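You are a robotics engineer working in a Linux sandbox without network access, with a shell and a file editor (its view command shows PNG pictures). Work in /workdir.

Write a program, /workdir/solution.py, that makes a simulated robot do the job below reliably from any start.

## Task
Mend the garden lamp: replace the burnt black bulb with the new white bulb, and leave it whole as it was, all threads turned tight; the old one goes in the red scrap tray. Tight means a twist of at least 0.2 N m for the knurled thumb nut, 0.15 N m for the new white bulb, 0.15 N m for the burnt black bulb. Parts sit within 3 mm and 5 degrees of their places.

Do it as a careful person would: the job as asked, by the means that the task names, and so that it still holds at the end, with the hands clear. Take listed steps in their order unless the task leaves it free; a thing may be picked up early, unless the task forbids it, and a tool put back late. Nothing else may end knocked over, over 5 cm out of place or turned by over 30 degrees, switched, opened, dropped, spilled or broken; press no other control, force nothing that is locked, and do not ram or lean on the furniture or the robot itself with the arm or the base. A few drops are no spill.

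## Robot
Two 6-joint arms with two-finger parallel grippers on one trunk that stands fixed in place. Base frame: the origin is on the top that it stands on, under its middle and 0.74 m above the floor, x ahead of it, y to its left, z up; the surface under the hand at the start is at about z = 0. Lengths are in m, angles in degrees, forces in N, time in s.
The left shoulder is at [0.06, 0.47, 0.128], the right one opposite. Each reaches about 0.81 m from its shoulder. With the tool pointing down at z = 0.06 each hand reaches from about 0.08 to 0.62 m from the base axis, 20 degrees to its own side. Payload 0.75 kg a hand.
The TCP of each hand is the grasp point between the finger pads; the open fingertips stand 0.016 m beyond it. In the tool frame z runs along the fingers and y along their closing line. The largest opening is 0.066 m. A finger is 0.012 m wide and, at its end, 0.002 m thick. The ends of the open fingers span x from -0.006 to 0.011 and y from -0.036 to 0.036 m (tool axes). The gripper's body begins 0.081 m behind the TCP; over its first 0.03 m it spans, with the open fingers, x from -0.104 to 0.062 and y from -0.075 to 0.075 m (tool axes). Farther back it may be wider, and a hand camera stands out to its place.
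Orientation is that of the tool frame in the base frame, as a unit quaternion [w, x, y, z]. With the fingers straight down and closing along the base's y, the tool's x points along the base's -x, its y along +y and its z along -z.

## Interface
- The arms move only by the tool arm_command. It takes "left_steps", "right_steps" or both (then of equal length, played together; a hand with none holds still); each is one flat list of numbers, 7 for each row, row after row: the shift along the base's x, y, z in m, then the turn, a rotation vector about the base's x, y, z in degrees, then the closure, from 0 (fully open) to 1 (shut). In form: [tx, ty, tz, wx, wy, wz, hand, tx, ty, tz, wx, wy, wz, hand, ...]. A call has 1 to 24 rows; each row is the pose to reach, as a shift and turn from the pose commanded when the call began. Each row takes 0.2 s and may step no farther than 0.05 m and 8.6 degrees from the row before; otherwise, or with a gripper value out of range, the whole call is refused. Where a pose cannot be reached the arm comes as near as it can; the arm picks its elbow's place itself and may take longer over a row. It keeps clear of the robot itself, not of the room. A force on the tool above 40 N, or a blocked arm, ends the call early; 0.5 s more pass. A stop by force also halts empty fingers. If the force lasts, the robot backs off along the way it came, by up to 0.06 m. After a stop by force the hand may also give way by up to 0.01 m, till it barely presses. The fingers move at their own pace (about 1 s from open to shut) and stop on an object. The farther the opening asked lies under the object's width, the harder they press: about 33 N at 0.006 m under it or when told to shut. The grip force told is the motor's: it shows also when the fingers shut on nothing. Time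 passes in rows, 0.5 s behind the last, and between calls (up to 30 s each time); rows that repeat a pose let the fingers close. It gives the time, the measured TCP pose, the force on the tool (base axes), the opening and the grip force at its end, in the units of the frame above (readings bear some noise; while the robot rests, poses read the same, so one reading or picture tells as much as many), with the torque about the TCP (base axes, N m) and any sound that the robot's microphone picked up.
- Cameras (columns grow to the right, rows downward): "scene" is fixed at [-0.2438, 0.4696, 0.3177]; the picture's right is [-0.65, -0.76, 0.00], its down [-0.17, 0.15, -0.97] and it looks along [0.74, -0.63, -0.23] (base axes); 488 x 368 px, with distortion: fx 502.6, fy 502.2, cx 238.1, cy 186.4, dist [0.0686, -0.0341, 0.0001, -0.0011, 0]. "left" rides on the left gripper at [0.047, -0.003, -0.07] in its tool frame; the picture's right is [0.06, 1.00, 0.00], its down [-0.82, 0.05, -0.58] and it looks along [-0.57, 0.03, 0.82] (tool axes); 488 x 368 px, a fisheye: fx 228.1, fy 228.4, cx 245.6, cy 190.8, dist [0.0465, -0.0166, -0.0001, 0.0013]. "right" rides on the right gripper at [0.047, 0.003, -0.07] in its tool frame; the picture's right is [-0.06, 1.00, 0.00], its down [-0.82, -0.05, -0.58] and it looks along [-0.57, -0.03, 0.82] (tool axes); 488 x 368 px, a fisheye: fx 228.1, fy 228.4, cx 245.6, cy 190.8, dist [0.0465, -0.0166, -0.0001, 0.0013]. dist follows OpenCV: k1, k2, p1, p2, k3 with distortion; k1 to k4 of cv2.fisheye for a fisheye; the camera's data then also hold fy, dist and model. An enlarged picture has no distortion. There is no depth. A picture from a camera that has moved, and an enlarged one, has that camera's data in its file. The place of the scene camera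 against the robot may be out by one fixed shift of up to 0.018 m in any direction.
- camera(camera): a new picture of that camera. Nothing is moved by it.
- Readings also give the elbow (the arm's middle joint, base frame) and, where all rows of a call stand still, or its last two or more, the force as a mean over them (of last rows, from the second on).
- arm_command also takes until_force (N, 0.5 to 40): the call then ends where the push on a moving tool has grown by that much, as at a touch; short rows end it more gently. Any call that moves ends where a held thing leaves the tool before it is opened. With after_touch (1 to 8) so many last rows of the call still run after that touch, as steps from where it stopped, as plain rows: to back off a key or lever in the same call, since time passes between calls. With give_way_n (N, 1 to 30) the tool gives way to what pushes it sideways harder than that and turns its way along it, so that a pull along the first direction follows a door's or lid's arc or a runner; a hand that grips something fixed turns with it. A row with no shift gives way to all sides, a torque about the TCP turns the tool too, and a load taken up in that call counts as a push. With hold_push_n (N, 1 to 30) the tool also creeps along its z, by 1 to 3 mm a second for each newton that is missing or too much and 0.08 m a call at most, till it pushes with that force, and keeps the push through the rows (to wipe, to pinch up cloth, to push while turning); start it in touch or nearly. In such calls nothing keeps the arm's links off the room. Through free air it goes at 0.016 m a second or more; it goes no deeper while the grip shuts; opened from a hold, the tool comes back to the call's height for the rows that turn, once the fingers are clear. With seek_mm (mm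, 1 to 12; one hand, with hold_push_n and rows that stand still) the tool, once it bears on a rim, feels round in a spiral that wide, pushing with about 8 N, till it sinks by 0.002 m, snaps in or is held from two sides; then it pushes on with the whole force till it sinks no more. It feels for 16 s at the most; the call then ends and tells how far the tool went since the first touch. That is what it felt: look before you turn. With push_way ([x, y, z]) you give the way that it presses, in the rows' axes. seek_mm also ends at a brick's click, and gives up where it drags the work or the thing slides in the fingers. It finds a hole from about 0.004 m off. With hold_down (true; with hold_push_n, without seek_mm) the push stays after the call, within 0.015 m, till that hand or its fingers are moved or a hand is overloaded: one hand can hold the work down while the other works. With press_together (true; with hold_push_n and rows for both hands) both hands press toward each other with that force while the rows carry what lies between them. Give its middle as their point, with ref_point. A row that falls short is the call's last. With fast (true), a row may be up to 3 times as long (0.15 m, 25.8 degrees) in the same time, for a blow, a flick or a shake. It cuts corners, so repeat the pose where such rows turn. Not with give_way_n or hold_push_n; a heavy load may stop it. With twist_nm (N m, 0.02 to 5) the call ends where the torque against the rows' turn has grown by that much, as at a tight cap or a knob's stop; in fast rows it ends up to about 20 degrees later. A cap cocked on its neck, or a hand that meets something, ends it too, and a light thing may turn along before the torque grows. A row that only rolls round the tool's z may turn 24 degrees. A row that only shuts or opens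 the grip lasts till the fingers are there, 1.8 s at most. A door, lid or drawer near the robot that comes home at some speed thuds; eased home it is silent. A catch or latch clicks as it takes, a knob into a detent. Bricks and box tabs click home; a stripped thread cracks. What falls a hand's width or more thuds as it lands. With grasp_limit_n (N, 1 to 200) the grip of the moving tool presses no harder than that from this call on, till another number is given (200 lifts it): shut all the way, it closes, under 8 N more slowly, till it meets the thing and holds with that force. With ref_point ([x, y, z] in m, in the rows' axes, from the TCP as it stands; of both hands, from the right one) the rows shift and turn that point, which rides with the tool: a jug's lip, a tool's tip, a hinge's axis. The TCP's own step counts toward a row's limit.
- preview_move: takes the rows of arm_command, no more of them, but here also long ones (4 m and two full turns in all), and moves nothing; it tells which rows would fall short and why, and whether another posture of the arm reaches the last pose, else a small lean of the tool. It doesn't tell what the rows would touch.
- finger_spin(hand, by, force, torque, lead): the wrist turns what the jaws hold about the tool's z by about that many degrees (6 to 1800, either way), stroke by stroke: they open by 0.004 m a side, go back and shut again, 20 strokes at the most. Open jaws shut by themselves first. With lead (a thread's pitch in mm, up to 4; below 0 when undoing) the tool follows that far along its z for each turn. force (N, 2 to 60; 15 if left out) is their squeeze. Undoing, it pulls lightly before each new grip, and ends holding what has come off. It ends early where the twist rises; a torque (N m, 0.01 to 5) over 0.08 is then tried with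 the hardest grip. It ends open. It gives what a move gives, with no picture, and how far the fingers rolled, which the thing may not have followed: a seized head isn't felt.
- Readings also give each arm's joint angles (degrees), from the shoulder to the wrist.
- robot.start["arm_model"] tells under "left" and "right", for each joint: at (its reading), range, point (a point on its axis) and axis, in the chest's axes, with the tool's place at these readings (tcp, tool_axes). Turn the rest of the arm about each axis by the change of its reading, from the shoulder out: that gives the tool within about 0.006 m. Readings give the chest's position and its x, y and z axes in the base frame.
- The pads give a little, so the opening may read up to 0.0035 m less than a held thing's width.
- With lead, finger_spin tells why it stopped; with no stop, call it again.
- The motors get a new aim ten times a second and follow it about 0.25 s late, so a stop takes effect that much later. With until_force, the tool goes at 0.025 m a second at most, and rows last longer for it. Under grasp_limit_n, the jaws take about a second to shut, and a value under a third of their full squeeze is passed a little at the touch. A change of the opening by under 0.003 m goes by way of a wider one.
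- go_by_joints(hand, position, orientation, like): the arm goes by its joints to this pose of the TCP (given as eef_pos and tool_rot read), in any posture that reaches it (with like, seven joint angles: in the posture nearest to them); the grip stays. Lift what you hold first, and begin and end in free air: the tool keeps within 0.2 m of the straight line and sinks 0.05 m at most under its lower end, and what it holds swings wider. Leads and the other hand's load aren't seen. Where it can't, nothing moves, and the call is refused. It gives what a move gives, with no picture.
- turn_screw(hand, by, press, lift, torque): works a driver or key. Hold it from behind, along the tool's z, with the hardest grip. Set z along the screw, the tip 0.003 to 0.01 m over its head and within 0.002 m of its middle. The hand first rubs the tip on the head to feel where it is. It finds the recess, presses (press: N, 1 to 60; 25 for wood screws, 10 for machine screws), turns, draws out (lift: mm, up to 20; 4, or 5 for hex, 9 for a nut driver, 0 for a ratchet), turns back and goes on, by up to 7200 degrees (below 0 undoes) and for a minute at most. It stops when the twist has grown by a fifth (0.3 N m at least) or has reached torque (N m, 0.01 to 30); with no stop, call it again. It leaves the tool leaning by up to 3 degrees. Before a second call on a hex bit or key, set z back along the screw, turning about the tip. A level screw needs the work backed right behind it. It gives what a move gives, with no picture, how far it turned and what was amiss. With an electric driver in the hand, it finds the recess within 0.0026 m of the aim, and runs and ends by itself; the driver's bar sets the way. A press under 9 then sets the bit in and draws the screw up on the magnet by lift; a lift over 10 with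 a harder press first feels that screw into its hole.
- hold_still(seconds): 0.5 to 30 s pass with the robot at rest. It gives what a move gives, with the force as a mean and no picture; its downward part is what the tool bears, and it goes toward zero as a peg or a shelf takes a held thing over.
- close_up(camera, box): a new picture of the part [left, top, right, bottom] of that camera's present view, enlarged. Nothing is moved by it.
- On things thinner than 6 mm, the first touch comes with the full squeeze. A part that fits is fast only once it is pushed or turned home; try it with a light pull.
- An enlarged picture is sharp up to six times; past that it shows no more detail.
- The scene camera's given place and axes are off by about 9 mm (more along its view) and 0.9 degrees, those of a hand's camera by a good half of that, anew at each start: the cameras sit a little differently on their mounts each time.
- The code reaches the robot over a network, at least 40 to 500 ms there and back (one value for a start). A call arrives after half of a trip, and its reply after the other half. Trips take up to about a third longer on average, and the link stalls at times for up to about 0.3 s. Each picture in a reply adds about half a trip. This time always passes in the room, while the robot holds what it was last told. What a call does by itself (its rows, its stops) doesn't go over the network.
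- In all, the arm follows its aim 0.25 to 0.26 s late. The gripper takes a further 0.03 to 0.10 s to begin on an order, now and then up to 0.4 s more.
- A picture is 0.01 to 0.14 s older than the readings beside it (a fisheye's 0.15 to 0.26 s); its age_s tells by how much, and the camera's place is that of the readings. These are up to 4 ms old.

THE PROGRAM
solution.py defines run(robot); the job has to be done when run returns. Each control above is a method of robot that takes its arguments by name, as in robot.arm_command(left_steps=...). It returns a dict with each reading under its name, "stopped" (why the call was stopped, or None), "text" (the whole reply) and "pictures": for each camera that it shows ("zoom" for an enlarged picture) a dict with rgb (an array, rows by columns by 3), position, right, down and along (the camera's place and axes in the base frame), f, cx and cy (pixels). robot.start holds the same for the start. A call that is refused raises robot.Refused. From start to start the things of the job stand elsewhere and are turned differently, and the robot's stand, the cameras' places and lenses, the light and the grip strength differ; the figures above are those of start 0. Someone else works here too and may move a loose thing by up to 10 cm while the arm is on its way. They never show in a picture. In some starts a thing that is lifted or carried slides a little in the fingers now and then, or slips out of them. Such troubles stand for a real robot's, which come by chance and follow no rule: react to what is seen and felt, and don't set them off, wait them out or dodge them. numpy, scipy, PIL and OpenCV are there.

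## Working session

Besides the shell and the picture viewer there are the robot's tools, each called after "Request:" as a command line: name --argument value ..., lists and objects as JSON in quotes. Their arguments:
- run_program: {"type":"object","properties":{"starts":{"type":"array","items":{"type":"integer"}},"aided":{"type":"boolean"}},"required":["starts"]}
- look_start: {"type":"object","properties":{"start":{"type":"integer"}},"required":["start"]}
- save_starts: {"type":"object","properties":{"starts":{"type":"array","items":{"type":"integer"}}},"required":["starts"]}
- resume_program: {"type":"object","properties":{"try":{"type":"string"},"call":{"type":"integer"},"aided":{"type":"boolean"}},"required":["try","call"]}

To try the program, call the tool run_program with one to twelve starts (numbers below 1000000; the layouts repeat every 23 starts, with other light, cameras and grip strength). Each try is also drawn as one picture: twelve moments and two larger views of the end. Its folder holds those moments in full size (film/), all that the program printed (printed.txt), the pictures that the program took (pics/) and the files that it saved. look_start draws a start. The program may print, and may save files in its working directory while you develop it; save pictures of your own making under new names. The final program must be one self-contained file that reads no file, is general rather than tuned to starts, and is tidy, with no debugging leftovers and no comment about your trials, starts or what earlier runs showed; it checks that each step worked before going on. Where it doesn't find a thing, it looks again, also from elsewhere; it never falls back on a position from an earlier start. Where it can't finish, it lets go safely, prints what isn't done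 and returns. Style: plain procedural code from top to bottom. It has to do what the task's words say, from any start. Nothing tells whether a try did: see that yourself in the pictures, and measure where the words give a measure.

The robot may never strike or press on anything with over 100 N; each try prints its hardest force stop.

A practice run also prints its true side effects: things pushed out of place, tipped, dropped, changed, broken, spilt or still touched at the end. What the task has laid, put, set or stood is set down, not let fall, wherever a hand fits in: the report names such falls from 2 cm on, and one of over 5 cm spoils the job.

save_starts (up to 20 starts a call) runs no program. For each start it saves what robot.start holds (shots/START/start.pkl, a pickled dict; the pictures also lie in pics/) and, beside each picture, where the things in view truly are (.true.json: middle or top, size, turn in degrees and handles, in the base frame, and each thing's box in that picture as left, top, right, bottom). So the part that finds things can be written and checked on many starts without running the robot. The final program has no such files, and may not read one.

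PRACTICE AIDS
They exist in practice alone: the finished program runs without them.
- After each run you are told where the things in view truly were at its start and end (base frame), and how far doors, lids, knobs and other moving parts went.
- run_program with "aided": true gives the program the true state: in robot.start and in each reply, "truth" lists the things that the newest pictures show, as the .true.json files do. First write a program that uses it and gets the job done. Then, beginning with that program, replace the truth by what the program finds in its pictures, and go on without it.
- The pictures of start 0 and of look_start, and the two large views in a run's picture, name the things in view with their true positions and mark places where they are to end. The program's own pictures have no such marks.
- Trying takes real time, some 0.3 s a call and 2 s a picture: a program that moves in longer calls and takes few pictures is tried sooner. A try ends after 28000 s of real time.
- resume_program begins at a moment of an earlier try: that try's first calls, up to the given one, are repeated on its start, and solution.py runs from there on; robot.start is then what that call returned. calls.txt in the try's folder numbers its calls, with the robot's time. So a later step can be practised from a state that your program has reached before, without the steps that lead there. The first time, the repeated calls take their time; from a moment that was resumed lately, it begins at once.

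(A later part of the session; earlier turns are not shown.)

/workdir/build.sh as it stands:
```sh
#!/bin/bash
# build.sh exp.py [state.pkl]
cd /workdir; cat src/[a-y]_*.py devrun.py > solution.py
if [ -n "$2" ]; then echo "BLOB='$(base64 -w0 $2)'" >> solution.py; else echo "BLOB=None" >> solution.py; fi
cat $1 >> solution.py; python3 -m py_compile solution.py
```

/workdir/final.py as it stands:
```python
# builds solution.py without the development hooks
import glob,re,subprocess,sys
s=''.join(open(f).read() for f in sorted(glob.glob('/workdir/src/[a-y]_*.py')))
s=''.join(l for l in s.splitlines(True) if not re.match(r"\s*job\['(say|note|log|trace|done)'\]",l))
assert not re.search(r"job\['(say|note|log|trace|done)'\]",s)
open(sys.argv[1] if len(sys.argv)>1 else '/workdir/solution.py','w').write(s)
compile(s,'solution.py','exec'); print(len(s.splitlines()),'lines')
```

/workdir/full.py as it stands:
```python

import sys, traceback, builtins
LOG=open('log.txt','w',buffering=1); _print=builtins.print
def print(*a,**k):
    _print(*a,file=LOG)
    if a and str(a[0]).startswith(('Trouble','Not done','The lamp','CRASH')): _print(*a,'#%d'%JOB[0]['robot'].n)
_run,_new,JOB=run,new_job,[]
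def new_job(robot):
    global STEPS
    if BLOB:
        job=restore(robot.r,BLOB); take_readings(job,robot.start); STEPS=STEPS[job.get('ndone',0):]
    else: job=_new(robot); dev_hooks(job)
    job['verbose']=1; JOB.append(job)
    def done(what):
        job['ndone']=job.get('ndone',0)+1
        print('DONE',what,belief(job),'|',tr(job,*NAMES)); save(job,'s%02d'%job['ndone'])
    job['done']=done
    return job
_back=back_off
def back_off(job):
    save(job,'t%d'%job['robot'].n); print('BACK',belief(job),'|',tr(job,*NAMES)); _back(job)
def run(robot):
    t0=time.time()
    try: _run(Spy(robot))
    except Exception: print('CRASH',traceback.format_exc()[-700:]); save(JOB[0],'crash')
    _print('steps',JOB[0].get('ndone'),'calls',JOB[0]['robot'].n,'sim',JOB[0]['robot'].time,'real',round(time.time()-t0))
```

Request:
run_program --starts '[100,101,102,103,104,105,106,107,108,109,110,111]'

```text
start 100: the program ran to its end; ended at 2045 s after 967 calls; force stops 0; side effects: none; picture: runs/036_start100/film.png
truly, at the start (base frame, m): cast lamp body middle [0.331, -0.1, 0.024], turned -121.0 degrees; lamp glass middle [0.325, -0.097, 0.064], turned -121.0 degrees; wire lamp guard middle [0.325, -0.097, 0.078], turned -121.0 degrees; new white bulb middle [0.41, 0.097, 0.038], turned -38.0 degrees; knurled thumb nut middle [0.36, -0.041, 0.04], turned -121.0 degrees; knurled thumb nut middle [0.291, -0.154, 0.04], turned -121.0 degrees; burnt black bulb middle [0.325, -0.097, 0.059], turned -121.0 degrees; red scrap tray top [0.32, -0.37, 0.004], turned -90.0 degrees; bulb block middle [0.33, 0.145, 0.014], turned -90.0 degrees; red scrap tray middle [0.32, -0.37, 0.015], turned -90.0 degrees; leaflet middle [0.605, -0.034, 0.133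], turned -89.0 degrees; blue cartridge fuse middle [0.38, 0.322, 0.03], turned -90.0 degrees; green cartridge fuse middle [0.38, 0.363, 0.03], turned -90.0 degrees; porcelain screw cap middle [0.293, 0.393, 0.019], turned -90.0 degrees; grey cartridge fuse middle [0.38, 0.404, 0.03], turned -90.0 degrees; fuse rack middle [0.38, 0.404, 0.015], turned -90.0 degrees
truly, at the end (base frame, m): cast lamp body middle [0.33, -0.1, 0.024], turned -119.0 degrees; lamp glass middle [0.324, -0.098, 0.064], turned -120.0 degrees; wire lamp guard middle [0.324, -0.099, 0.078], turned -120.0 degrees; new white bulb middle [0.324, -0.098, 0.059], turned 96.0 degrees; knurled thumb nut middle [0.356, -0.04, 0.041], turned 27.0 degrees; knurled thumb nut middle [0.291, -0.155, 0.04], turned -33.0 degrees; burnt black bulb middle [0.344, -0.378, 0.023], turned 12.0 degrees; red scrap tray top [0.32, -0.37, 0.004], turned -90.0 degrees; porcelain screw cap middle [0.225, 0.427, 0.019], turned -90.0 degrees; porcelain screw cap middle [0.293, 0.461, 0.019], turned -90.0 degrees; porcelain screw cap middle [0.293, 0.393, 0.019], turned -90.0 degrees; porcelain screw cap middle [0.225, 0.495, 0.019], turned -90.0 degrees; grey cartridge fuse middle [0.38, 0.404, 0.03], turned -90.0 degrees; red scrap tray middle [0.32, -0.37, 0.015], turned -90.0 degrees; green cartridge fuse middle [0.38, 0.363, 0.03], turned -90.0 degrees; fuse rack middle [0.38, 0.404, 0.015], turned -90.0 degrees
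The lamp is mended.

start 101: the program ran to its end; ended at 1587 s after 821 calls; force stops 0; side effects: none; picture: runs/036_start101/film.png
truly, at the start (base frame, m): cast lamp body middle [0.307, -0.108, 0.024], turned -113.0 degrees; lamp glass middle [0.3, -0.106, 0.064], turned -113.0 degrees; wire lamp guard middle [0.3, -0.106, 0.078], turned -113.0 degrees; new white bulb middle [0.162, -0.005, 0.038], turned -98.0 degrees; knurled thumb nut middle [0.326, -0.045, 0.04], turned -113.0 degrees; knurled thumb nut middle [0.274, -0.167, 0.04], turned -113.0 degrees; burnt black bulb middle [0.3, -0.106, 0.059], turned -113.0 degrees; red scrap tray top [0.32, -0.37, 0.004], turned -90.0 degrees; bulb block middle [0.33, 0.145, 0.014], turned -90.0 degrees; leaflet middle [0.513, -0.106, 0.133], turned -89.0 degrees; red scrap tray middle [0.32, -0.37, 0.015], turned -90.0 degrees; blue cartridge fuse middle [0.38, 0.322, 0.03], turned -90.0 degrees; green cartridge fuse middle [0.38, 0.363, 0.03], turned -90.0 degrees; porcelain screw cap middle [0.293, 0.393, 0.019], turned -90.0 degrees; grey cartridge fuse middle [0.38, 0.404, 0.03], turned -90.0 degrees
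truly, at the end (base frame, m): cast lamp body middle [0.302, -0.108, 0.024], turned -111.0 degrees; lamp glass middle [0.296, -0.107, 0.064], turned -112.0 degrees; wire lamp guard middle [0.296, -0.107, 0.078], turned -112.0 degrees; new white bulb middle [0.296, -0.106, 0.059], turned 65.0 degrees; knurled thumb nut middle [0.32, -0.045, 0.041], turned 124.0 degrees; knurled thumb nut middle [0.272, -0.168, 0.04], turned 0.0 degrees; burnt black bulb middle [0.323, -0.374, 0.023], turned -127.0 degrees; red scrap tray top [0.32, -0.37, 0.004], turned -90.0 degrees; porcelain screw cap middle [0.293, 0.461, 0.019], turned -90.0 degrees; porcelain screw cap middle [0.225, 0.427, 0.019], turned -90.0 degrees; porcelain screw cap middle [0.293, 0.393, 0.019], turned -90.0 degrees; porcelain screw cap middle [0.225, 0.495, 0.019], turned -90.0 degrees; yellow cartridge fuse middle [0.38, 0.445, 0.03], turned -90.0 degrees; grey cartridge fuse middle [0.38, 0.404, 0.03], turned -90.0 degrees; red cartridge fuse middle [0.38, 0.486, 0.03], turned -90.0 degrees; red scrap tray middle [0.32, -0.37, 0.015], turned -90.0 degrees
Trouble while trying to put the nut a on: the nut a does not go on to its seat
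The lamp is mended.

start 102: the program ran to its end; ended at 1446 s after 808 calls; force stops 0; side effects: none; picture: runs/036_start102/film.png
truly, at the start (base frame, m): cast lamp body middle [0.327, -0.083, 0.024], turned -93.0 degrees; lamp glass middle [0.321, -0.083, 0.064], turned -93.0 degrees; wire lamp guard middle [0.321, -0.083, 0.078], turned -93.0 degrees; new white bulb middle [0.256, 0.126, 0.038], turned 98.0 degrees; knurled thumb nut middle [0.325, -0.017, 0.04], turned -93.0 degrees; knurled thumb nut middle [0.317, -0.149, 0.04], turned -93.0 degrees; burnt black bulb middle [0.321, -0.083, 0.059], turned -93.0 degrees; red scrap tray top [0.32, -0.27, 0.004], turned -90.0 degrees; red scrap tray middle [0.32, -0.27, 0.015], turned -90.0 degrees; bulb block middle [0.33, 0.245, 0.014], turned -90.0 degrees; leaflet middle [0.613, 0.101, 0.133], turned -91.0 degrees
truly, at the end (base frame, m): cast lamp body middle [0.321, -0.083, 0.024], turned -93.0 degrees; lamp glass middle [0.315, -0.083, 0.064], turned -95.0 degrees; wire lamp guard middle [0.315, -0.085, 0.078], turned -93.0 degrees; new white bulb middle [0.314, -0.084, 0.059], turned -101.0 degrees; knurled thumb nut middle [0.318, -0.018, 0.041], turned 117.0 degrees; knurled thumb nut middle [0.311, -0.15, 0.04], turned 26.0 degrees; burnt black bulb middle [0.325, -0.27, 0.023], turned 14.0 degrees; red scrap tray top [0.32, -0.27, 0.004], turned -90.0 degrees; porcelain screw cap middle [0.293, 0.493, 0.019], turned -90.0 degrees; porcelain screw cap middle [0.225, 0.527, 0.019], turned -90.0 degrees; blue cartridge fuse middle [0.38, 0.422, 0.03], turned -90.0 degrees; green cartridge fuse middle [0.38, 0.463, 0.03], turned -90.0 degrees; porcelain screw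 cap middle [0.293, 0.561, 0.019], turned -90.0 degrees; grey cartridge fuse middle [0.38, 0.504, 0.03], turned -90.0 degrees; yellow cartridge fuse middle [0.38, 0.545, 0.03], turned -90.0 degrees; fuse rack middle [0.38, 0.504, 0.015], turned -90.0 degrees
The lamp is mended.

start 103: the program ran to its end; ended at 1299 s after 753 calls; force stops 0; side effects: none; picture: runs/036_start103/film.png
truly, at the start (base frame, m): cast lamp body middle [0.351, -0.029, 0.024], turned -56.0 degrees; lamp glass middle [0.346, -0.034, 0.064], turned -56.0 degrees; wire lamp guard middle [0.346, -0.034, 0.078], turned -56.0 degrees; new white bulb middle [0.248, 0.129, 0.038], turned -29.0 degrees; knurled thumb nut middle [0.309, 0.021, 0.04], turned -56.0 degrees; knurled thumb nut middle [0.383, -0.088, 0.04], turned -56.0 degrees; burnt black bulb middle [0.346, -0.034, 0.059], turned -56.0 degrees; red scrap tray top [0.32, -0.32, 0.004], turned -90.0 degrees; bulb block middle [0.33, 0.195, 0.014], turned -90.0 degrees; red scrap tray middle [0.32, -0.32, 0.015], turned -90.0 degrees; leaflet middle [0.597, 0.013, 0.133], turned -90.0 degrees; blue cartridge fuse middle [0.38, 0.372, 0.03], turned -90.0 degrees; green cartridge fuse middle [0.38, 0.413, 0.03], turned -90.0 degrees; porcelain screw cap middle [0.293, 0.443, 0.019], turned -90.0 degrees; grey cartridge fuse middle [0.38, 0.454, 0.03], turned -90.0 degrees; fuse rack middle [0.38, 0.454, 0.015], turned -90.0 degrees
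truly, at the end (base frame, m): cast lamp body middle [0.344, -0.041, 0.024], turned -67.0 degrees; lamp glass middle [0.338, -0.044, 0.064], turned -68.0 degrees; wire lamp guard middle [0.337, -0.044, 0.078], turned -67.0 degrees; new white bulb middle [0.338, -0.044, 0.059], turned 132.0 degrees; knurled thumb nut middle [0.313, 0.017, 0.04], turned 15.0 degrees; knurled thumb nut middle [0.364, -0.105, 0.041], turned 88.0 degrees; burnt black bulb middle [0.32, -0.336, 0.023], turned 20.0 degrees; red scrap tray top [0.32, -0.32, 0.004], turned -90.0 degrees; red scrap tray middle [0.32, -0.32, 0.015], turned -90.0 degrees; bulb block middle [0.33, 0.195, 0.014], turned -90.0 degrees; grey wash tub middle [0.195, -0.805, 0.023], turned -90.0 degrees
The lamp is mended.

start 104: the program ran to its end; ended at 1172 s after 694 calls; force stops 0; side effects: none; picture: runs/036_start104/film.png
truly, at the start (base frame, m): cast lamp body middle [0.32, -0.082, 0.024], turned -136.0 degrees; lamp glass middle [0.315, -0.078, 0.064], turned -136.0 degrees; wire lamp guard middle [0.315, -0.078, 0.078], turned -136.0 degrees; new white bulb middle [0.408, 0.09, 0.038], turned -37.0 degrees; knurled thumb nut middle [0.362, -0.033, 0.04], turned -136.0 degrees; knurled thumb nut middle [0.267, -0.124, 0.04], turned -136.0 degrees; burnt black bulb middle [0.315, -0.078, 0.059], turned -136.0 degrees; red scrap tray top [0.32, -0.32, 0.004], turned -90.0 degrees; red scrap tray middle [0.32, -0.32, 0.015], turned -90.0 degrees; bulb block middle [0.33, 0.195, 0.014], turned -90.0 degrees; leaflet middle [0.627, 0.02, 0.133], turned -91.0 degrees; blue cartridge fuse middle [0.38, 0.372, 0.03], turned -90.0 degrees; green cartridge fuse middle [0.38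, 0.413, 0.03], turned -90.0 degrees
truly, at the end (base frame, m): cast lamp body middle [0.32, -0.084, 0.024], turned -138.0 degrees; lamp glass middle [0.316, -0.08, 0.064], turned -137.0 degrees; wire lamp guard middle [0.315, -0.08, 0.078], turned -138.0 degrees; new white bulb middle [0.315, -0.08, 0.059], turned 129.0 degrees; knurled thumb nut middle [0.446, -0.243, 0.008], turned -105.0 degrees; knurled thumb nut middle [0.179, -0.112, 0.008], turned 133.0 degrees; burnt black bulb middle [0.319, -0.332, 0.023], turned 0.0 degrees; red scrap tray top [0.32, -0.32, 0.004], turned -90.0 degrees; porcelain screw cap middle [0.293, 0.443, 0.019], turned -90.0 degrees; porcelain screw cap middle [0.225, 0.477, 0.019], turned -90.0 degrees; porcelain screw cap middle [0.293, 0.511, 0.019], turned -90.0 degrees; grey cartridge fuse middle [0.38, 0.454, 0.03], turned -90.0 degrees; green cartridge fuse middle [0.38, 0.413, 0.03], turned -90.0 degrees; yellow cartridge fuse middle [0.38, 0.495, 0.03], turned -90.0 degrees; blue cartridge fuse middle [0.38, 0.372, 0.03], turned -90.0 degrees; fuse rack middle [0.38, 0.454, 0.015], turned -90.0 degrees
Trouble while trying to put the glass on: the right arm was stopped on its way
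Trouble while trying to put the nut a on: the nut a has fallen
Trouble while trying to put the nut a on: the nut a cannot be brought to the lamp
Trouble while trying to put the nut a on: the nut a cannot be brought to the lamp
Trouble while trying to put the nut a on: the nut a cannot be brought to the lamp
Trouble while trying to put the nut a on: the nut a cannot be brought to the lamp
Trouble while trying to put the nut a on: the nut a cannot be brought to the lamp
Not done: put the nut a on; put the nut b on; tighten the nut b; tighten the nut a; take the hands away

start 105: the program ran to its end; ended at 1560 s after 754 calls; force stops 0; side effects: none; picture: runs/036_start105/film.png
truly, at the start (base frame, m): cast lamp body middle [0.355, -0.116, 0.024], turned -71.0 degrees; lamp glass middle [0.349, -0.119, 0.064], turned -71.0 degrees; wire lamp guard middle [0.349, -0.119, 0.078], turned -71.0 degrees; new white bulb middle [0.202, -0.046, 0.038], turned 9.0 degrees; knurled thumb nut middle [0.327, -0.057, 0.04], turned -71.0 degrees; knurled thumb nut middle [0.371, -0.182, 0.04], turned -71.0 degrees; burnt black bulb middle [0.349, -0.119, 0.059], turned -71.0 degrees; red scrap tray top [0.32, -0.32, 0.004], turned -90.0 degrees; red scrap tray middle [0.32, -0.32, 0.015], turned -90.0 degrees; bulb block middle [0.33, 0.195, 0.014], turned -90.0 degrees; leaflet middle [0.576, -0.182, 0.133], turned -96.0 degrees; blue cartridge fuse middle [0.38, 0.372, 0.03], turned -90.0 degrees; green cartridge fuse middle [0.38, 0.413, 0.03], turned -90.0 degrees
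truly, at the end (base frame, m): cast lamp body middle [0.346, -0.12, 0.024], turned -73.0 degrees; lamp glass middle [0.34, -0.123, 0.064], turned -73.0 degrees; wire lamp guard middle [0.339, -0.122, 0.078], turned -73.0 degrees; new white bulb middle [0.34, -0.123, 0.059], turned 167.0 degrees; knurled thumb nut middle [0.321, -0.06, 0.04], turned -81.0 degrees; knurled thumb nut middle [0.359, -0.186, 0.041], turned 42.0 degrees; burnt black bulb middle [0.308, -0.309, 0.023], turned -98.0 degrees; red scrap tray top [0.322, -0.317, 0.004], turned -91.0 degrees; porcelain screw cap middle [0.293, 0.443, 0.019], turned -90.0 degrees; porcelain screw cap middle [0.225, 0.477, 0.019], turned -90.0 degrees; porcelain screw cap middle [0.293, 0.511, 0.019], turned -90.0 degrees; grey cartridge fuse middle [0.38, 0.454, 0.03], turned -90.0 degrees; green cartridge fuse middle [0.38, 0.413, 0.03], turned -90.0 degrees; yellow cartridge fuse middle [0.38, 0.495, 0.03], turned -90.0 degrees; blue cartridge fuse middle [0.38, 0.372, 0.03], turned -90.0 degrees; fuse rack middle [0.38, 0.454, 0.015], turned -90.0 degrees
The lamp is mended.

start 106: the program ran to its end; ended at 1411 s after 851 calls; force stops 0; side effects: none; picture: runs/036_start106/film.png
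truly, at the start (base frame, m): cast lamp body middle [0.277, -0.077, 0.024], turned -63.0 degrees; lamp glass middle [0.271, -0.081, 0.064], turned -63.0 degrees; wire lamp guard middle [0.271, -0.081, 0.078], turned -63.0 degrees; new white bulb middle [0.41, -0.027, 0.038], turned -105.0 degrees; knurled thumb nut middle [0.241, -0.022, 0.04], turned -63.0 degrees; knurled thumb nut middle [0.302, -0.14, 0.04], turned -63.0 degrees; burnt black bulb middle [0.271, -0.081, 0.059], turned -63.0 degrees; red scrap tray top [0.32, -0.32, 0.004], turned -90.0 degrees; red scrap tray middle [0.32, -0.32, 0.015], turned -90.0 degrees; bulb block middle [0.33, 0.195, 0.014], turned -90.0 degrees; leaflet middle [0.592, 0.002, 0.133], turned -96.0 degrees; blue cartridge fuse middle [0.38, 0.372, 0.03], turned -90.0 degrees
truly, at the end (base frame, m): cast lamp body middle [0.271, -0.08, 0.024], turned -63.0 degrees; lamp glass middle [0.264, -0.084, 0.064], turned -64.0 degrees; wire lamp guard middle [0.264, -0.083, 0.078], turned -63.0 degrees; new white bulb middle [0.265, -0.084, 0.059], turned 32.0 degrees; knurled thumb nut middle [0.235, -0.025, 0.04], turned 114.0 degrees; knurled thumb nut middle [0.296, -0.142, 0.041], turned -23.0 degrees; burnt black bulb middle [0.315, -0.33, 0.023], turned -105.0 degrees; red scrap tray top [0.32, -0.32, 0.004], turned -90.0 degrees; porcelain screw cap middle [0.293, 0.443, 0.019], turned -90.0 degrees; porcelain screw cap middle [0.225, 0.477, 0.019], turned -90.0 degrees; grey cartridge fuse middle [0.38, 0.454, 0.03], turned -90.0 degrees; green cartridge fuse middle [0.38, 0.413, 0.03], turned -90.0 degrees; porcelain screw cap middle [0.225, 0.545, 0.019], turned -90.0 degrees; yellow cartridge fuse middle [0.38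, 0.495, 0.03], turned -90.0 degrees; blue cartridge fuse middle [0.38, 0.372, 0.03], turned -90.0 degrees; fuse rack middle [0.38, 0.454, 0.015], turned -90.0 degrees
The lamp is mended.

start 107: the program ran to its end; ended at 1346 s after 823 calls; force stops 0; side effects: none; picture: runs/036_start107/film.png
truly, at the start (base frame, m): cast lamp body middle [0.222, -0.085, 0.024], turned -70.0 degrees; lamp glass middle [0.216, -0.088, 0.064], turned -70.0 degrees; wire lamp guard middle [0.216, -0.088, 0.078], turned -70.0 degrees; new white bulb middle [0.344, 0.1, 0.038], turned 24.0 degrees; knurled thumb nut middle [0.193, -0.026, 0.04], turned -70.0 degrees; knurled thumb nut middle [0.238, -0.15, 0.04], turned -70.0 degrees; burnt black bulb middle [0.216, -0.088, 0.059], turned -70.0 degrees; red scrap tray top [0.32, -0.27, 0.004], turned -90.0 degrees; green cartridge fuse middle [0.38, 0.463, 0.03], turned -90.0 degrees; grey cartridge fuse middle [0.38, 0.504, 0.03], turned -90.0 degrees; blue cartridge fuse middle [0.38, 0.422, 0.03], turned -90.0 degrees; yellow cartridge fuse middle [0.38, 0.545, 0.03], turned -90.0 degrees; fuse rack middle [0.38, 0.504, 0.015], turned -90.0 degrees; porcelain screw cap middle [0.293, 0.493, 0.019], turned -90.0 degrees; red cartridge fuse middle [0.38, 0.586, 0.03], turned -90.0 degrees; porcelain screw cap middle [0.293, 0.561, 0.019], turned -90.0 degrees
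truly, at the end (base frame, m): cast lamp body middle [0.217, -0.09, 0.024], turned -70.0 degrees; lamp glass middle [0.211, -0.093, 0.064], turned -70.0 degrees; wire lamp guard middle [0.21, -0.092, 0.078], turned -70.0 degrees; new white bulb middle [0.211, -0.093, 0.059], turned -56.0 degrees; knurled thumb nut middle [0.188, -0.031, 0.04], turned 145.0 degrees; knurled thumb nut middle [0.234, -0.155, 0.041], turned 35.0 degrees; burnt black bulb middle [0.313, -0.282, 0.023], turned 3.0 degrees; red scrap tray top [0.32, -0.27, 0.004], turned -90.0 degrees; porcelain screw cap middle [0.293, 0.493, 0.019], turned -90.0 degrees; blue cartridge fuse middle [0.38, 0.422, 0.03], turned -90.0 degrees; porcelain screw cap middle [0.225, 0.527, 0.019], turned -90.0 degrees; porcelain screw cap middle [0.293, 0.561, 0.019], turned -90.0 degrees; yellow cartridge fuse middle [0.38, 0.545, 0.03], turned -90.0 degrees; fuse rack middle [0.38, 0.504, 0.015], turned -90.0 degrees; porcelain screw cap middle [0.225, 0.595, 0.019], turned -90.0 degrees; red cartridge fuse middle [0.38, 0.586, 0.03], turned -90.0 degrees
Trouble while trying to put the new bulb in: the new bulb has fallen
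The lamp is mended.

start 108: the program ran to its end; ended at 1400 s after 746 calls; force stops 0; side effects: none; picture: runs/036_start108/film.png
truly, at the start (base frame, m): cast lamp body middle [0.363, -0.094, 0.024], turned -163.0 degrees; lamp glass middle [0.36, -0.088, 0.064], turned -163.0 degrees; wire lamp guard middle [0.36, -0.088, 0.078], turned -163.0 degrees; new white bulb middle [0.175, 0.069, 0.038], turned 19.0 degrees; knurled thumb nut middle [0.423, -0.069, 0.04], turned -163.0 degrees; knurled thumb nut middle [0.297, -0.107, 0.04], turned -163.0 degrees; burnt black bulb middle [0.36, -0.088, 0.059], turned -163.0 degrees; red scrap tray top [0.32, -0.32, 0.004], turned -90.0 degrees; red scrap tray middle [0.32, -0.32, 0.015], turned -90.0 degrees; bulb block middle [0.33, 0.195, 0.014], turned -90.0 degrees; leaflet middle [0.583, 0.054, 0.133], turned -88.0 degrees; blue cartridge fuse middle [0.38, 0.372, 0.03], turned -90.0 degrees; green cartridge fuse middle [0.38, 0.413, 0.03], turned -90.0 degrees
truly, at the end (base frame, m): cast lamp body middle [0.362, -0.099, 0.024], turned -169.0 degrees; lamp glass middle [0.359, -0.094, 0.064], turned -167.0 degrees; wire lamp guard middle [0.359, -0.093, 0.078], turned -169.0 degrees; new white bulb middle [0.36, -0.093, 0.059], turned 177.0 degrees; knurled thumb nut middle [0.424, -0.08, 0.041], turned -138.0 degrees; knurled thumb nut middle [0.295, -0.106, 0.04], turned -1.0 degrees; burnt black bulb middle [0.311, -0.324, 0.023], turned 66.0 degrees; red scrap tray top [0.32, -0.32, 0.004], turned -90.0 degrees; porcelain screw cap middle [0.293, 0.443, 0.019], turned -90.0 degrees; porcelain screw cap middle [0.225, 0.477, 0.019], turned -90.0 degrees; porcelain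 screw cap middle [0.293, 0.511, 0.019], turned -90.0 degrees; grey cartridge fuse middle [0.38, 0.454, 0.03], turned -90.0 degrees; green cartridge fuse middle [0.38, 0.413, 0.03], turned -90.0 degrees; yellow cartridge fuse middle [0.38, 0.495, 0.03], turned -90.0 degrees; blue cartridge fuse middle [0.38, 0.372, 0.03], turned -90.0 degrees; porcelain screw cap middle [0.225, 0.545, 0.019], turned -90.0 degrees
The lamp is mended.

start 109: the program ran to its end; ended at 1255 s after 749 calls; force stops 0; side effects: none; picture: runs/036_start109/film.png
truly, at the start (base frame, m): cast lamp body middle [0.162, -0.06, 0.024], turned -86.0 degrees; lamp glass middle [0.155, -0.061, 0.064], turned -86.0 degrees; wire lamp guard middle [0.155, -0.061, 0.078], turned -86.0 degrees; new white bulb middle [0.402, 0.091, 0.038], turned 101.0 degrees; knurled thumb nut middle [0.151, 0.005, 0.04], turned -86.0 degrees; knurled thumb nut middle [0.16, -0.127, 0.04], turned -86.0 degrees; burnt black bulb middle [0.155, -0.061, 0.059], turned -86.0 degrees; red scrap tray top [0.414, -0.081, 0.004], turned 0.0 degrees; bulb block middle [0.33, 0.195, 0.014], turned -90.0 degrees; red scrap tray middle [0.414, -0.081, 0.015], turned 0.0 degrees; leaflet middle [0.606, -0.094, 0.133], turned -88.0 degrees; blue cartridge fuse middle [0.38, 0.372, 0.03], turned -90.0 degrees; green cartridge fuse middle [0.38, 0.413, 0.03], turned -90.0 degrees; porcelain screw cap middle [0.293, 0.443, 0.019], turned -90.0 degrees; grey cartridge fuse middle [0.38, 0.454, 0.03], turned -90.0 degrees
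truly, at the end (base frame, m): cast lamp body middle [0.159, -0.059, 0.024], turned -88.0 degrees; lamp glass middle [0.151, -0.059, 0.064], turned -88.0 degrees; wire lamp guard middle [0.151, -0.059, 0.078], turned -88.0 degrees; new white bulb middle [0.152, -0.06, 0.059], turned -126.0 degrees; knurled thumb nut middle [0.15, 0.006, 0.04], turned 10.0 degrees; knurled thumb nut middle [0.154, -0.126, 0.041], turned -24.0 degrees; burnt black bulb middle [0.407, -0.047, 0.023], turned -99.0 degrees; red scrap tray top [0.414, -0.081, 0.004], turned 0.0 degrees; bulb block middle [0.33, 0.195, 0.014], turned -90.0 degrees; grey wash tub middle [0.195, -0.805, 0.023], turned -90.0 degrees; red scrap tray middle [0.414, -0.081, 0.015], turned 0.0 degrees
The lamp is mended.

start 110: the program ran to its end; ended at 253 s after 159 calls; force stops 0; side effects: none; picture: runs/036_start110/film.png
truly, at the start (base frame, m): cast lamp body middle [0.193, 0.066, 0.024], turned -110.0 degrees; lamp glass middle [0.186, 0.067, 0.064], turned -110.0 degrees; wire lamp guard middle [0.186, 0.067, 0.078], turned -110.0 degrees; new white bulb middle [0.329, -0.082, 0.038], turned -63.0 degrees; knurled thumb nut middle [0.209, 0.129, 0.04], turned -110.0 degrees; knurled thumb nut middle [0.163, 0.005, 0.04], turned -110.0 degrees; burnt black bulb middle [0.186, 0.067, 0.059], turned -110.0 degrees; red scrap tray top [0.32, -0.32, 0.004], turned -90.0 degrees; bulb block middle [0.33, 0.195, 0.014], turned -90.0 degrees; leaflet middle [0.528, -0.033, 0.133], turned -95.0 degrees; blue cartridge fuse middle [0.38, 0.372, 0.03], turned -90.0 degrees; red scrap tray middle [0.32, -0.32, 0.015], turned -90.0 degrees; green cartridge fuse middle [0.38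, 0.413, 0.03], turned -90.0 degrees; porcelain screw cap middle [0.293, 0.443, 0.019], turned -90.0 degrees; grey cartridge fuse middle [0.38, 0.454, 0.03], turned -90.0 degrees; fuse rack middle [0.38, 0.454, 0.015], turned -90.0 degrees
truly, at the end (base frame, m): cast lamp body middle [0.193, 0.066, 0.024], turned -110.0 degrees; lamp glass middle [0.186, 0.067, 0.064], turned -110.0 degrees; wire lamp guard middle [0.186, 0.067, 0.078], turned -110.0 degrees; new white bulb middle [0.329, -0.082, 0.038], turned -63.0 degrees; knurled thumb nut middle [0.209, 0.129, 0.04], turned -110.0 degrees; knurled thumb nut middle [0.163, 0.005, 0.04], turned -110.0 degrees; burnt black bulb middle [0.186, 0.067, 0.059], turned -110.0 degrees; red scrap tray top [0.32, -0.32, 0.004], turned -90.0 degrees; porcelain screw cap middle [0.293, 0.443, 0.019], turned -90.0 degrees; porcelain screw cap middle [0.225, 0.477, 0.019], turned -90.0 degrees; porcelain screw cap middle [0.293, 0.511, 0.019], turned -90.0 degrees; grey cartridge fuse middle [0.38, 0.454, 0.03], turned -90.0 degrees; green cartridge fuse middle [0.38, 0.413, 0.03], turned -90.0 degrees; yellow cartridge fuse middle [0.38, 0.495, 0.03], turned -90.0 degrees; blue cartridge fuse middle [0.38, 0.372, 0.03], turned -90.0 degrees; porcelain screw cap middle [0.225, 0.545, 0.019], turned -90.0 degrees
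Trouble while trying to find the lamp, the new bulb and the tray: the right hand gets no good view of the lamp
Trouble while trying to find the lamp, the new bulb and the tray: the left hand gets no good view of the lamp
Trouble while trying to find the lamp, the new bulb and the tray: the left hand gets no good view of the lamp
Trouble while trying to find the lamp, the new bulb and the tray: the left hand gets no good view of the lamp
Trouble while trying to find the lamp, the new bulb and the tray: the left hand gets no good view of the lamp
Trouble while trying to find the lamp, the new bulb and the tray: the left hand gets no good view of the lamp
Not done: find the lamp, the new bulb and the tray; take the nut a off; take the nut b off; take the guard off; take the glass off; put the old bulb in the tray; put the new bulb in; tighten the new bulb; put the glass on; put the guard on; put the nut a on; put the nut b on; tighten the nut b; tighten the nut a; take the hands away

start 111: the program ran to its end; ended at 1406 s after 873 calls; force stops 0; side effects: none; picture: runs/036_start111/film.png
truly, at the start (base frame, m): cast lamp body middle [0.376, 0.0, 0.024], turned -154.0 degrees; lamp glass middle [0.372, 0.005, 0.064], turned -154.0 degrees; wire lamp guard middle [0.372, 0.005, 0.078], turned -154.0 degrees; new white bulb middle [0.409, 0.209, 0.038], turned 33.0 degrees; knurled thumb nut middle [0.431, 0.034, 0.04], turned -154.0 degrees; knurled thumb nut middle [0.313, -0.024, 0.04], turned -154.0 degrees; burnt black bulb middle [0.372, 0.005, 0.059], turned -154.0 degrees; red scrap tray top [0.32, -0.32, 0.004], turned -90.0 degrees; bulb block middle [0.33, 0.195, 0.014], turned -90.0 degrees; red scrap tray middle [0.32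, -0.32, 0.015], turned -90.0 degrees; blue cartridge fuse middle [0.38, 0.372, 0.03], turned -90.0 degrees; leaflet middle [0.617, -0.159, 0.133], turned -93.0 degrees; green cartridge fuse middle [0.38, 0.413, 0.03], turned -90.0 degrees; porcelain screw cap middle [0.293, 0.443, 0.019], turned -90.0 degrees; grey cartridge fuse middle [0.38, 0.454, 0.03], turned -90.0 degrees; fuse rack middle [0.38, 0.454, 0.015], turned -90.0 degrees
truly, at the end (base frame, m): cast lamp body middle [0.37, 0.007, 0.024], turned -158.0 degrees; lamp glass middle [0.366, 0.013, 0.064], turned -159.0 degrees; wire lamp guard middle [0.366, 0.012, 0.078], turned -158.0 degrees; new white bulb middle [0.367, 0.013, 0.059], turned 174.0 degrees; knurled thumb nut middle [0.428, 0.037, 0.041], turned -96.0 degrees; knurled thumb nut middle [0.306, -0.011, 0.04], turned 15.0 degrees; burnt black bulb middle [0.316, -0.334, 0.023], turned 2.0 degrees; red scrap tray top [0.32, -0.32, 0.004], turned -90.0 degrees; red scrap tray middle [0.32, -0.32, 0.015], turned -90.0 degrees; bulb block middle [0.33, 0.195, 0.014], turned -90.0 degrees; grey wash tub middle [0.195, -0.805, 0.023], turned -90.0 degrees
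The lamp is mended.
```

```bash
cd /workdir; ls runs/036_start110 runs/036_start110/pics | head -80; cat runs/036_start110/calls.txt | cut -c1-110 | head -70
```

```text
runs/036_start110:
calls.txt
film
film.png
pics
printed.txt
solution.py

runs/036_start110/pics:
000_left.json
000_left.png
000_right.json
000_right.png
000_scene.json
000_scene.png
006_left.json
006_left.png
008_left.json
008_left.png
013_left.json
013_left.png
017_left.json
017_left.png
020_left.json
020_left.png
023_left.json
023_left.png
025_left.json
025_left.png
032_right.json
032_right.png
035_right.json
035_right.png
038_right.json
038_right.png
040_right.json
040_right.png
047_left.json
047_left.png
049_left.json
049_left.png
053_left.json
053_left.png
056_left.json
056_left.png
063_right.json
063_right.png
065_right.json
065_right.png
071_left.json
071_left.png
075_left.json
075_left.png
079_left.json
079_left.png
081_left.json
081_left.png
086_left.json
086_left.png
091_left.json
091_left.png
094_left.json
094_left.png
099_left.json
099_left.png
106_right.json
106_right.png
114_left.json
114_left.png
119_left.json
119_left.png
126_right.json
126_right.png
133_left.json
133_left.png
137_left.json
137_left.png
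144_right.json
144_right.png
151_left.json
1 2.4 s go_by_joints
2 4.3 s go_by_joints
3 8.3 s arm_command
4 9.1 s arm_command
5 9.2 s camera
6 12.8 s arm_command
7 12.9 s camera
8 17.9 s arm_command
9 19.7 s arm_command
10 20.5 s arm_command
11 20.6 s camera
12 21.8 s arm_command
13 25.5 s arm_command
14 25.6 s camera
15 27.7 s arm_command
16 28.6 s arm_command
17 28.7 s camera
18 31.4 s arm_command
19 31.5 s camera
20 33.9 s arm_command
21 34.0 s camera
22 36.8 s arm_command
23 37.6 s arm_command
24 41.2 s arm_command
25 42.2 s arm_command
26 42.3 s camera
27 45.0 s arm_command
28 45.8 s arm_command
29 45.9 s camera
30 48.9 s arm_command
31 49.0 s camera
32 51.5 s arm_command
33 51.6 s camera
34 54.1 s arm_command
35 54.9 s arm_command
36 55.7 s arm_command
37 59.6 s arm_command
38 59.7 s camera
39 61.9 s arm_command
40 62.0 s camera
41 64.8 s arm_command
42 65.6 s arm_command
43 65.7 s camera
44 68.0 s arm_command
45 68.9 s arm_command
46 69.0 s camera
47 71.5 s arm_command
48 72.4 s arm_command
49 73.2 s arm_command
50 77.5 s arm_command
51 77.6 s camera
52 80.8 s arm_command
53 81.0 s camera
54 86.8 s arm_command
55 87.6 s arm_command
56 90.9 s arm_command
57 91.7 s arm_command
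58 91.8 s camera
59 95.3 s arm_command
60 96.7 s arm_command
61 96.8 s camera
62 102.1 s arm_command
63 103.5 s arm_command
64 103.7 s camera
65 107.2 s arm_command
66 107.3 s camera
67 109.0 s arm_command
68 110.8 s arm_command
69 111.6 s arm_command
70 111.8 s camera
```

View /workdir/runs/036_start110/film.png

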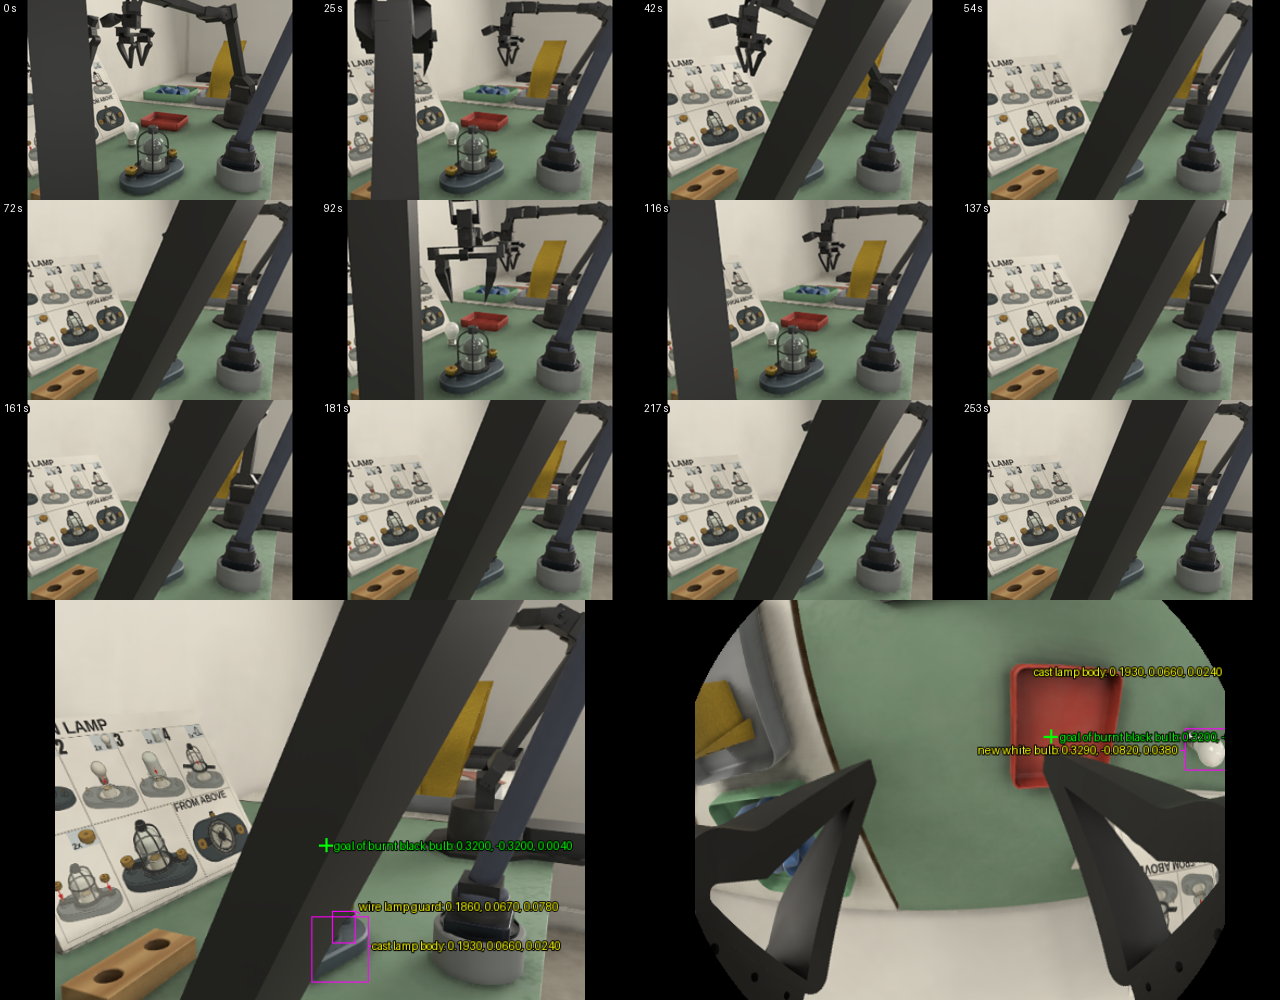

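```bash
cd /workdir
./build.sh full.py; echo ok
```

```text
ok
```

Request:
run_program --starts '[110,104,101,100]' --aided true

```text
start 110: the program ran to its end; ended at 222 s after 135 calls; force stops 0; side effects: none; picture: runs/037_start110/film.png
truly, at the start (base frame, m): cast lamp body middle [0.193, 0.066, 0.024], turned -110.0 degrees; lamp glass middle [0.186, 0.067, 0.064], turned -110.0 degrees; wire lamp guard middle [0.186, 0.067, 0.078], turned -110.0 degrees; new white bulb middle [0.329, -0.082, 0.038], turned -63.0 degrees; knurled thumb nut middle [0.209, 0.129, 0.04], turned -110.0 degrees; knurled thumb nut middle [0.163, 0.005, 0.04], turned -110.0 degrees; burnt black bulb middle [0.186, 0.067, 0.059], turned -110.0 degrees; red scrap tray top [0.32, -0.32, 0.004], turned -90.0 degrees; bulb block middle [0.33, 0.195, 0.014], turned -90.0 degrees; leaflet middle [0.528, -0.033, 0.133], turned -95.0 degrees; blue cartridge fuse middle [0.38, 0.372, 0.03], turned -90.0 degrees; red scrap tray middle [0.32, -0.32, 0.015], turned -90.0 degrees; green cartridge fuse middle [0.38, 0.413, 0.03], turned -90.0 degrees; porcelain screw cap middle [0.293, 0.443, 0.019], turned -90.0 degrees; grey cartridge fuse middle [0.38, 0.454, 0.03], turned -90.0 degrees; fuse rack middle [0.38, 0.454, 0.015], turned -90.0 degrees
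truly, at the end (base frame, m): cast lamp body middle [0.193, 0.066, 0.024], turned -110.0 degrees; lamp glass middle [0.186, 0.067, 0.064], turned -110.0 degrees; wire lamp guard middle [0.186, 0.067, 0.078], turned -110.0 degrees; new white bulb middle [0.329, -0.082, 0.038], turned -63.0 degrees; knurled thumb nut middle [0.209, 0.129, 0.04], turned -110.0 degrees; knurled thumb nut middle [0.163, 0.005, 0.04], turned -110.0 degrees; burnt black bulb middle [0.186, 0.067, 0.059], turned -110.0 degrees; red scrap tray top [0.32, -0.32, 0.004], turned -90.0 degrees; porcelain screw cap middle [0.293, 0.443, 0.019], turned -90.0 degrees; porcelain screw cap middle [0.225, 0.477, 0.019], turned -90.0 degrees; porcelain screw cap middle [0.293, 0.511, 0.019], turned -90.0 degrees; grey cartridge fuse middle [0.38, 0.454, 0.03], turned -90.0 degrees; green cartridge fuse middle [0.38, 0.413, 0.03], turned -90.0 degrees; yellow cartridge fuse middle [0.38, 0.495, 0.03], turned -90.0 degrees; porcelain screw cap middle [0.225, 0.545, 0.019], turned -90.0 degrees; blue cartridge fuse middle [0.38, 0.372, 0.03], turned -90.0 degrees
Trouble while trying to find the lamp, the new bulb and the tray: the right hand gets no good view of the lamp #56
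Trouble while trying to find the lamp, the new bulb and the tray: the left hand gets no good view of the lamp #71
Trouble while trying to find the lamp, the new bulb and the tray: the left hand gets no good view of the lamp #86
Trouble while trying to find the lamp, the new bulb and the tray: the left hand gets no good view of the lamp #102
Trouble while trying to find the lamp, the new bulb and the tray: the left hand gets no good view of the lamp #118
Trouble while trying to find the lamp, the new bulb and the tray: the left hand gets no good view of the lamp #133
Not done: find the lamp, the new bulb and the tray; take the nut a off; take the nut b off; take the guard off; take the glass off; put the old bulb in the tray; put the new bulb in; tighten the new bulb; put the glass on; put the guard on; put the nut a on; put the nut b on; tighten the nut b; tighten the nut a; take the hands away #135
steps 1 calls 135 sim 222.4 real 249

start 104: the program ran to its end; ended at 1415 s after 754 calls; force stops 0; side effects: none; picture: runs/037_start104/film.png
truly, at the start (base frame, m): cast lamp body middle [0.32, -0.082, 0.024], turned -136.0 degrees; lamp glass middle [0.315, -0.078, 0.064], turned -136.0 degrees; wire lamp guard middle [0.315, -0.078, 0.078], turned -136.0 degrees; new white bulb middle [0.408, 0.09, 0.038], turned -37.0 degrees; knurled thumb nut middle [0.362, -0.033, 0.04], turned -136.0 degrees; knurled thumb nut middle [0.267, -0.124, 0.04], turned -136.0 degrees; burnt black bulb middle [0.315, -0.078, 0.059], turned -136.0 degrees; red scrap tray top [0.32, -0.32, 0.004], turned -90.0 degrees; red scrap tray middle [0.32, -0.32, 0.015], turned -90.0 degrees; bulb block middle [0.33, 0.195, 0.014], turned -90.0 degrees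; leaflet middle [0.627, 0.02, 0.133], turned -91.0 degrees; blue cartridge fuse middle [0.38, 0.372, 0.03], turned -90.0 degrees; green cartridge fuse middle [0.38, 0.413, 0.03], turned -90.0 degrees
truly, at the end (base frame, m): cast lamp body middle [0.318, -0.092, 0.024], turned -147.0 degrees; lamp glass middle [0.314, -0.088, 0.064], turned -147.0 degrees; wire lamp guard middle [0.314, -0.088, 0.078], turned -147.0 degrees; new white bulb middle [0.314, -0.087, 0.059], turned 119.0 degrees; knurled thumb nut middle [0.369, -0.051, 0.041], turned -106.0 degrees; knurled thumb nut middle [0.259, -0.123, 0.04], turned -51.0 degrees; burnt black bulb middle [0.321, -0.326, 0.023], turned 0.0 degrees; red scrap tray top [0.32, -0.32, 0.004], turned -90.0 degrees; porcelain screw cap middle [0.293, 0.443, 0.019], turned -90.0 degrees; porcelain screw cap middle [0.225, 0.477, 0.019], turned -90.0 degrees; porcelain screw cap middle [0.293, 0.511, 0.019], turned -90.0 degrees; grey cartridge fuse middle [0.38, 0.454, 0.03], turned -90.0 degrees; green cartridge fuse middle [0.38, 0.413, 0.03], turned -90.0 degrees; yellow cartridge fuse middle [0.38, 0.495, 0.03], turned -90.0 degrees; blue cartridge fuse middle [0.38, 0.372, 0.03], turned -90.0 degrees; fuse rack middle [0.38, 0.454, 0.015], turned -90.0 degrees
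The lamp is mended. #754
steps 15 calls 754 sim 1415.2 real 1870

start 101: the program ran to its end; ended at 1587 s after 795 calls; force stops 0; side effects: none; picture: runs/037_start101/film.png
truly, at the start (base frame, m): cast lamp body middle [0.307, -0.108, 0.024], turned -113.0 degrees; lamp glass middle [0.3, -0.106, 0.064], turned -113.0 degrees; wire lamp guard middle [0.3, -0.106, 0.078], turned -113.0 degrees; new white bulb middle [0.162, -0.005, 0.038], turned -98.0 degrees; knurled thumb nut middle [0.326, -0.045, 0.04], turned -113.0 degrees; knurled thumb nut middle [0.274, -0.167, 0.04], turned -113.0 degrees; burnt black bulb middle [0.3, -0.106, 0.059], turned -113.0 degrees; red scrap tray top [0.32, -0.37, 0.004], turned -90.0 degrees; bulb block middle [0.33, 0.145, 0.014], turned -90.0 degrees; leaflet middle [0.513, -0.106, 0.133], turned -89.0 degrees; red scrap tray middle [0.32, -0.37, 0.015], turned -90.0 degrees; blue cartridge fuse middle [0.38, 0.322, 0.03], turned -90.0 degrees; green cartridge fuse middle [0.38, 0.363, 0.03], turned -90.0 degrees; porcelain screw cap middle [0.293, 0.393, 0.019], turned -90.0 degrees; grey cartridge fuse middle [0.38, 0.404, 0.03], turned -90.0 degrees
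truly, at the end (base frame, m): cast lamp body middle [0.305, -0.108, 0.024], turned -114.0 degrees; lamp glass middle [0.299, -0.106, 0.064], turned -114.0 degrees; wire lamp guard middle [0.299, -0.107, 0.078], turned -114.0 degrees; new white bulb middle [0.299, -0.106, 0.059], turned 64.0 degrees; knurled thumb nut middle [0.325, -0.046, 0.041], turned 153.0 degrees; knurled thumb nut middle [0.273, -0.167, 0.04], turned 73.0 degrees; burnt black bulb middle [0.323, -0.381, 0.023], turned -126.0 degrees; red scrap tray top [0.32, -0.37, 0.004], turned -90.0 degrees; porcelain screw cap middle [0.293, 0.461, 0.019], turned -90.0 degrees; porcelain screw cap middle [0.225, 0.427, 0.019], turned -90.0 degrees; porcelain screw cap middle [0.293, 0.393, 0.019], turned -90.0 degrees; porcelain screw cap middle [0.225, 0.495, 0.019], turned -90.0 degrees; yellow cartridge fuse middle [0.38, 0.445, 0.03], turned -90.0 degrees; grey cartridge fuse middle [0.38, 0.404, 0.03], turned -90.0 degrees; red cartridge fuse middle [0.38, 0.486, 0.03], turned -90.0 degrees; green cartridge fuse middle [0.38, 0.363, 0.03], turned -90.0 degrees
Trouble while trying to take the nut a off: the right arm was stopped on its way #130
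The lamp is mended. #795
steps 15 calls 795 sim 1587.2 real 2101

start 100: the program ran to its end; ended at 1413 s after 802 calls; force stops 0; side effects: none; picture: runs/037_start100/film.png
truly, at the start (base frame, m): cast lamp body middle [0.331, -0.1, 0.024], turned -121.0 degrees; lamp glass middle [0.325, -0.097, 0.064], turned -121.0 degrees; wire lamp guard middle [0.325, -0.097, 0.078], turned -121.0 degrees; new white bulb middle [0.41, 0.097, 0.038], turned -38.0 degrees; knurled thumb nut middle [0.36, -0.041, 0.04], turned -121.0 degrees; knurled thumb nut middle [0.291, -0.154, 0.04], turned -121.0 degrees; burnt black bulb middle [0.325, -0.097, 0.059], turned -121.0 degrees; red scrap tray top [0.32, -0.37, 0.004], turned -90.0 degrees; bulb block middle [0.33, 0.145, 0.014], turned -90.0 degrees; red scrap tray middle [0.32, -0.37, 0.015], turned -90.0 degrees; leaflet middle [0.605, -0.034, 0.133], turned -89.0 degrees; blue cartridge fuse middle [0.38, 0.322, 0.03], turned -90.0 degrees; green cartridge fuse middle [0.38, 0.363, 0.03], turned -90.0 degrees; porcelain screw cap middle [0.293, 0.393, 0.019], turned -90.0 degrees; grey cartridge fuse middle [0.38, 0.404, 0.03], turned -90.0 degrees; fuse rack middle [0.38, 0.404, 0.015], turned -90.0 degrees
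truly, at the end (base frame, m): cast lamp body middle [0.328, -0.103, 0.024], turned -124.0 degrees; lamp glass middle [0.322, -0.1, 0.064], turned -124.0 degrees; wire lamp guard middle [0.322, -0.101, 0.078], turned -124.0 degrees; new white bulb middle [0.322, -0.1, 0.059], turned 98.0 degrees; knurled thumb nut middle [0.358, -0.045, 0.041], turned -159.0 degrees; knurled thumb nut middle [0.285, -0.155, 0.04], turned 61.0 degrees; burnt black bulb middle [0.307, -0.373, 0.023], turned 8.0 degrees; red scrap tray top [0.32, -0.37, 0.004], turned -90.0 degrees; porcelain screw cap middle [0.293, 0.461, 0.019], turned -90.0 degrees; porcelain screw cap middle [0.225, 0.427, 0.019], turned -90.0 degrees; porcelain screw cap middle [0.293, 0.393, 0.019], turned -90.0 degrees; porcelain screw cap middle [0.225, 0.495, 0.019], turned -90.0 degrees; grey cartridge fuse middle [0.38, 0.404, 0.03], turned -90.0 degrees; green cartridge fuse middle [0.38, 0.363, 0.03], turned -90.0 degrees; red scrap tray middle [0.32, -0.37, 0.015], turned -90.0 degrees; fuse rack middle [0.38, 0.404, 0.015], turned -90.0 degrees
The lamp is mended. #802
steps 15 calls 802 sim 1413.1 real 1904
```

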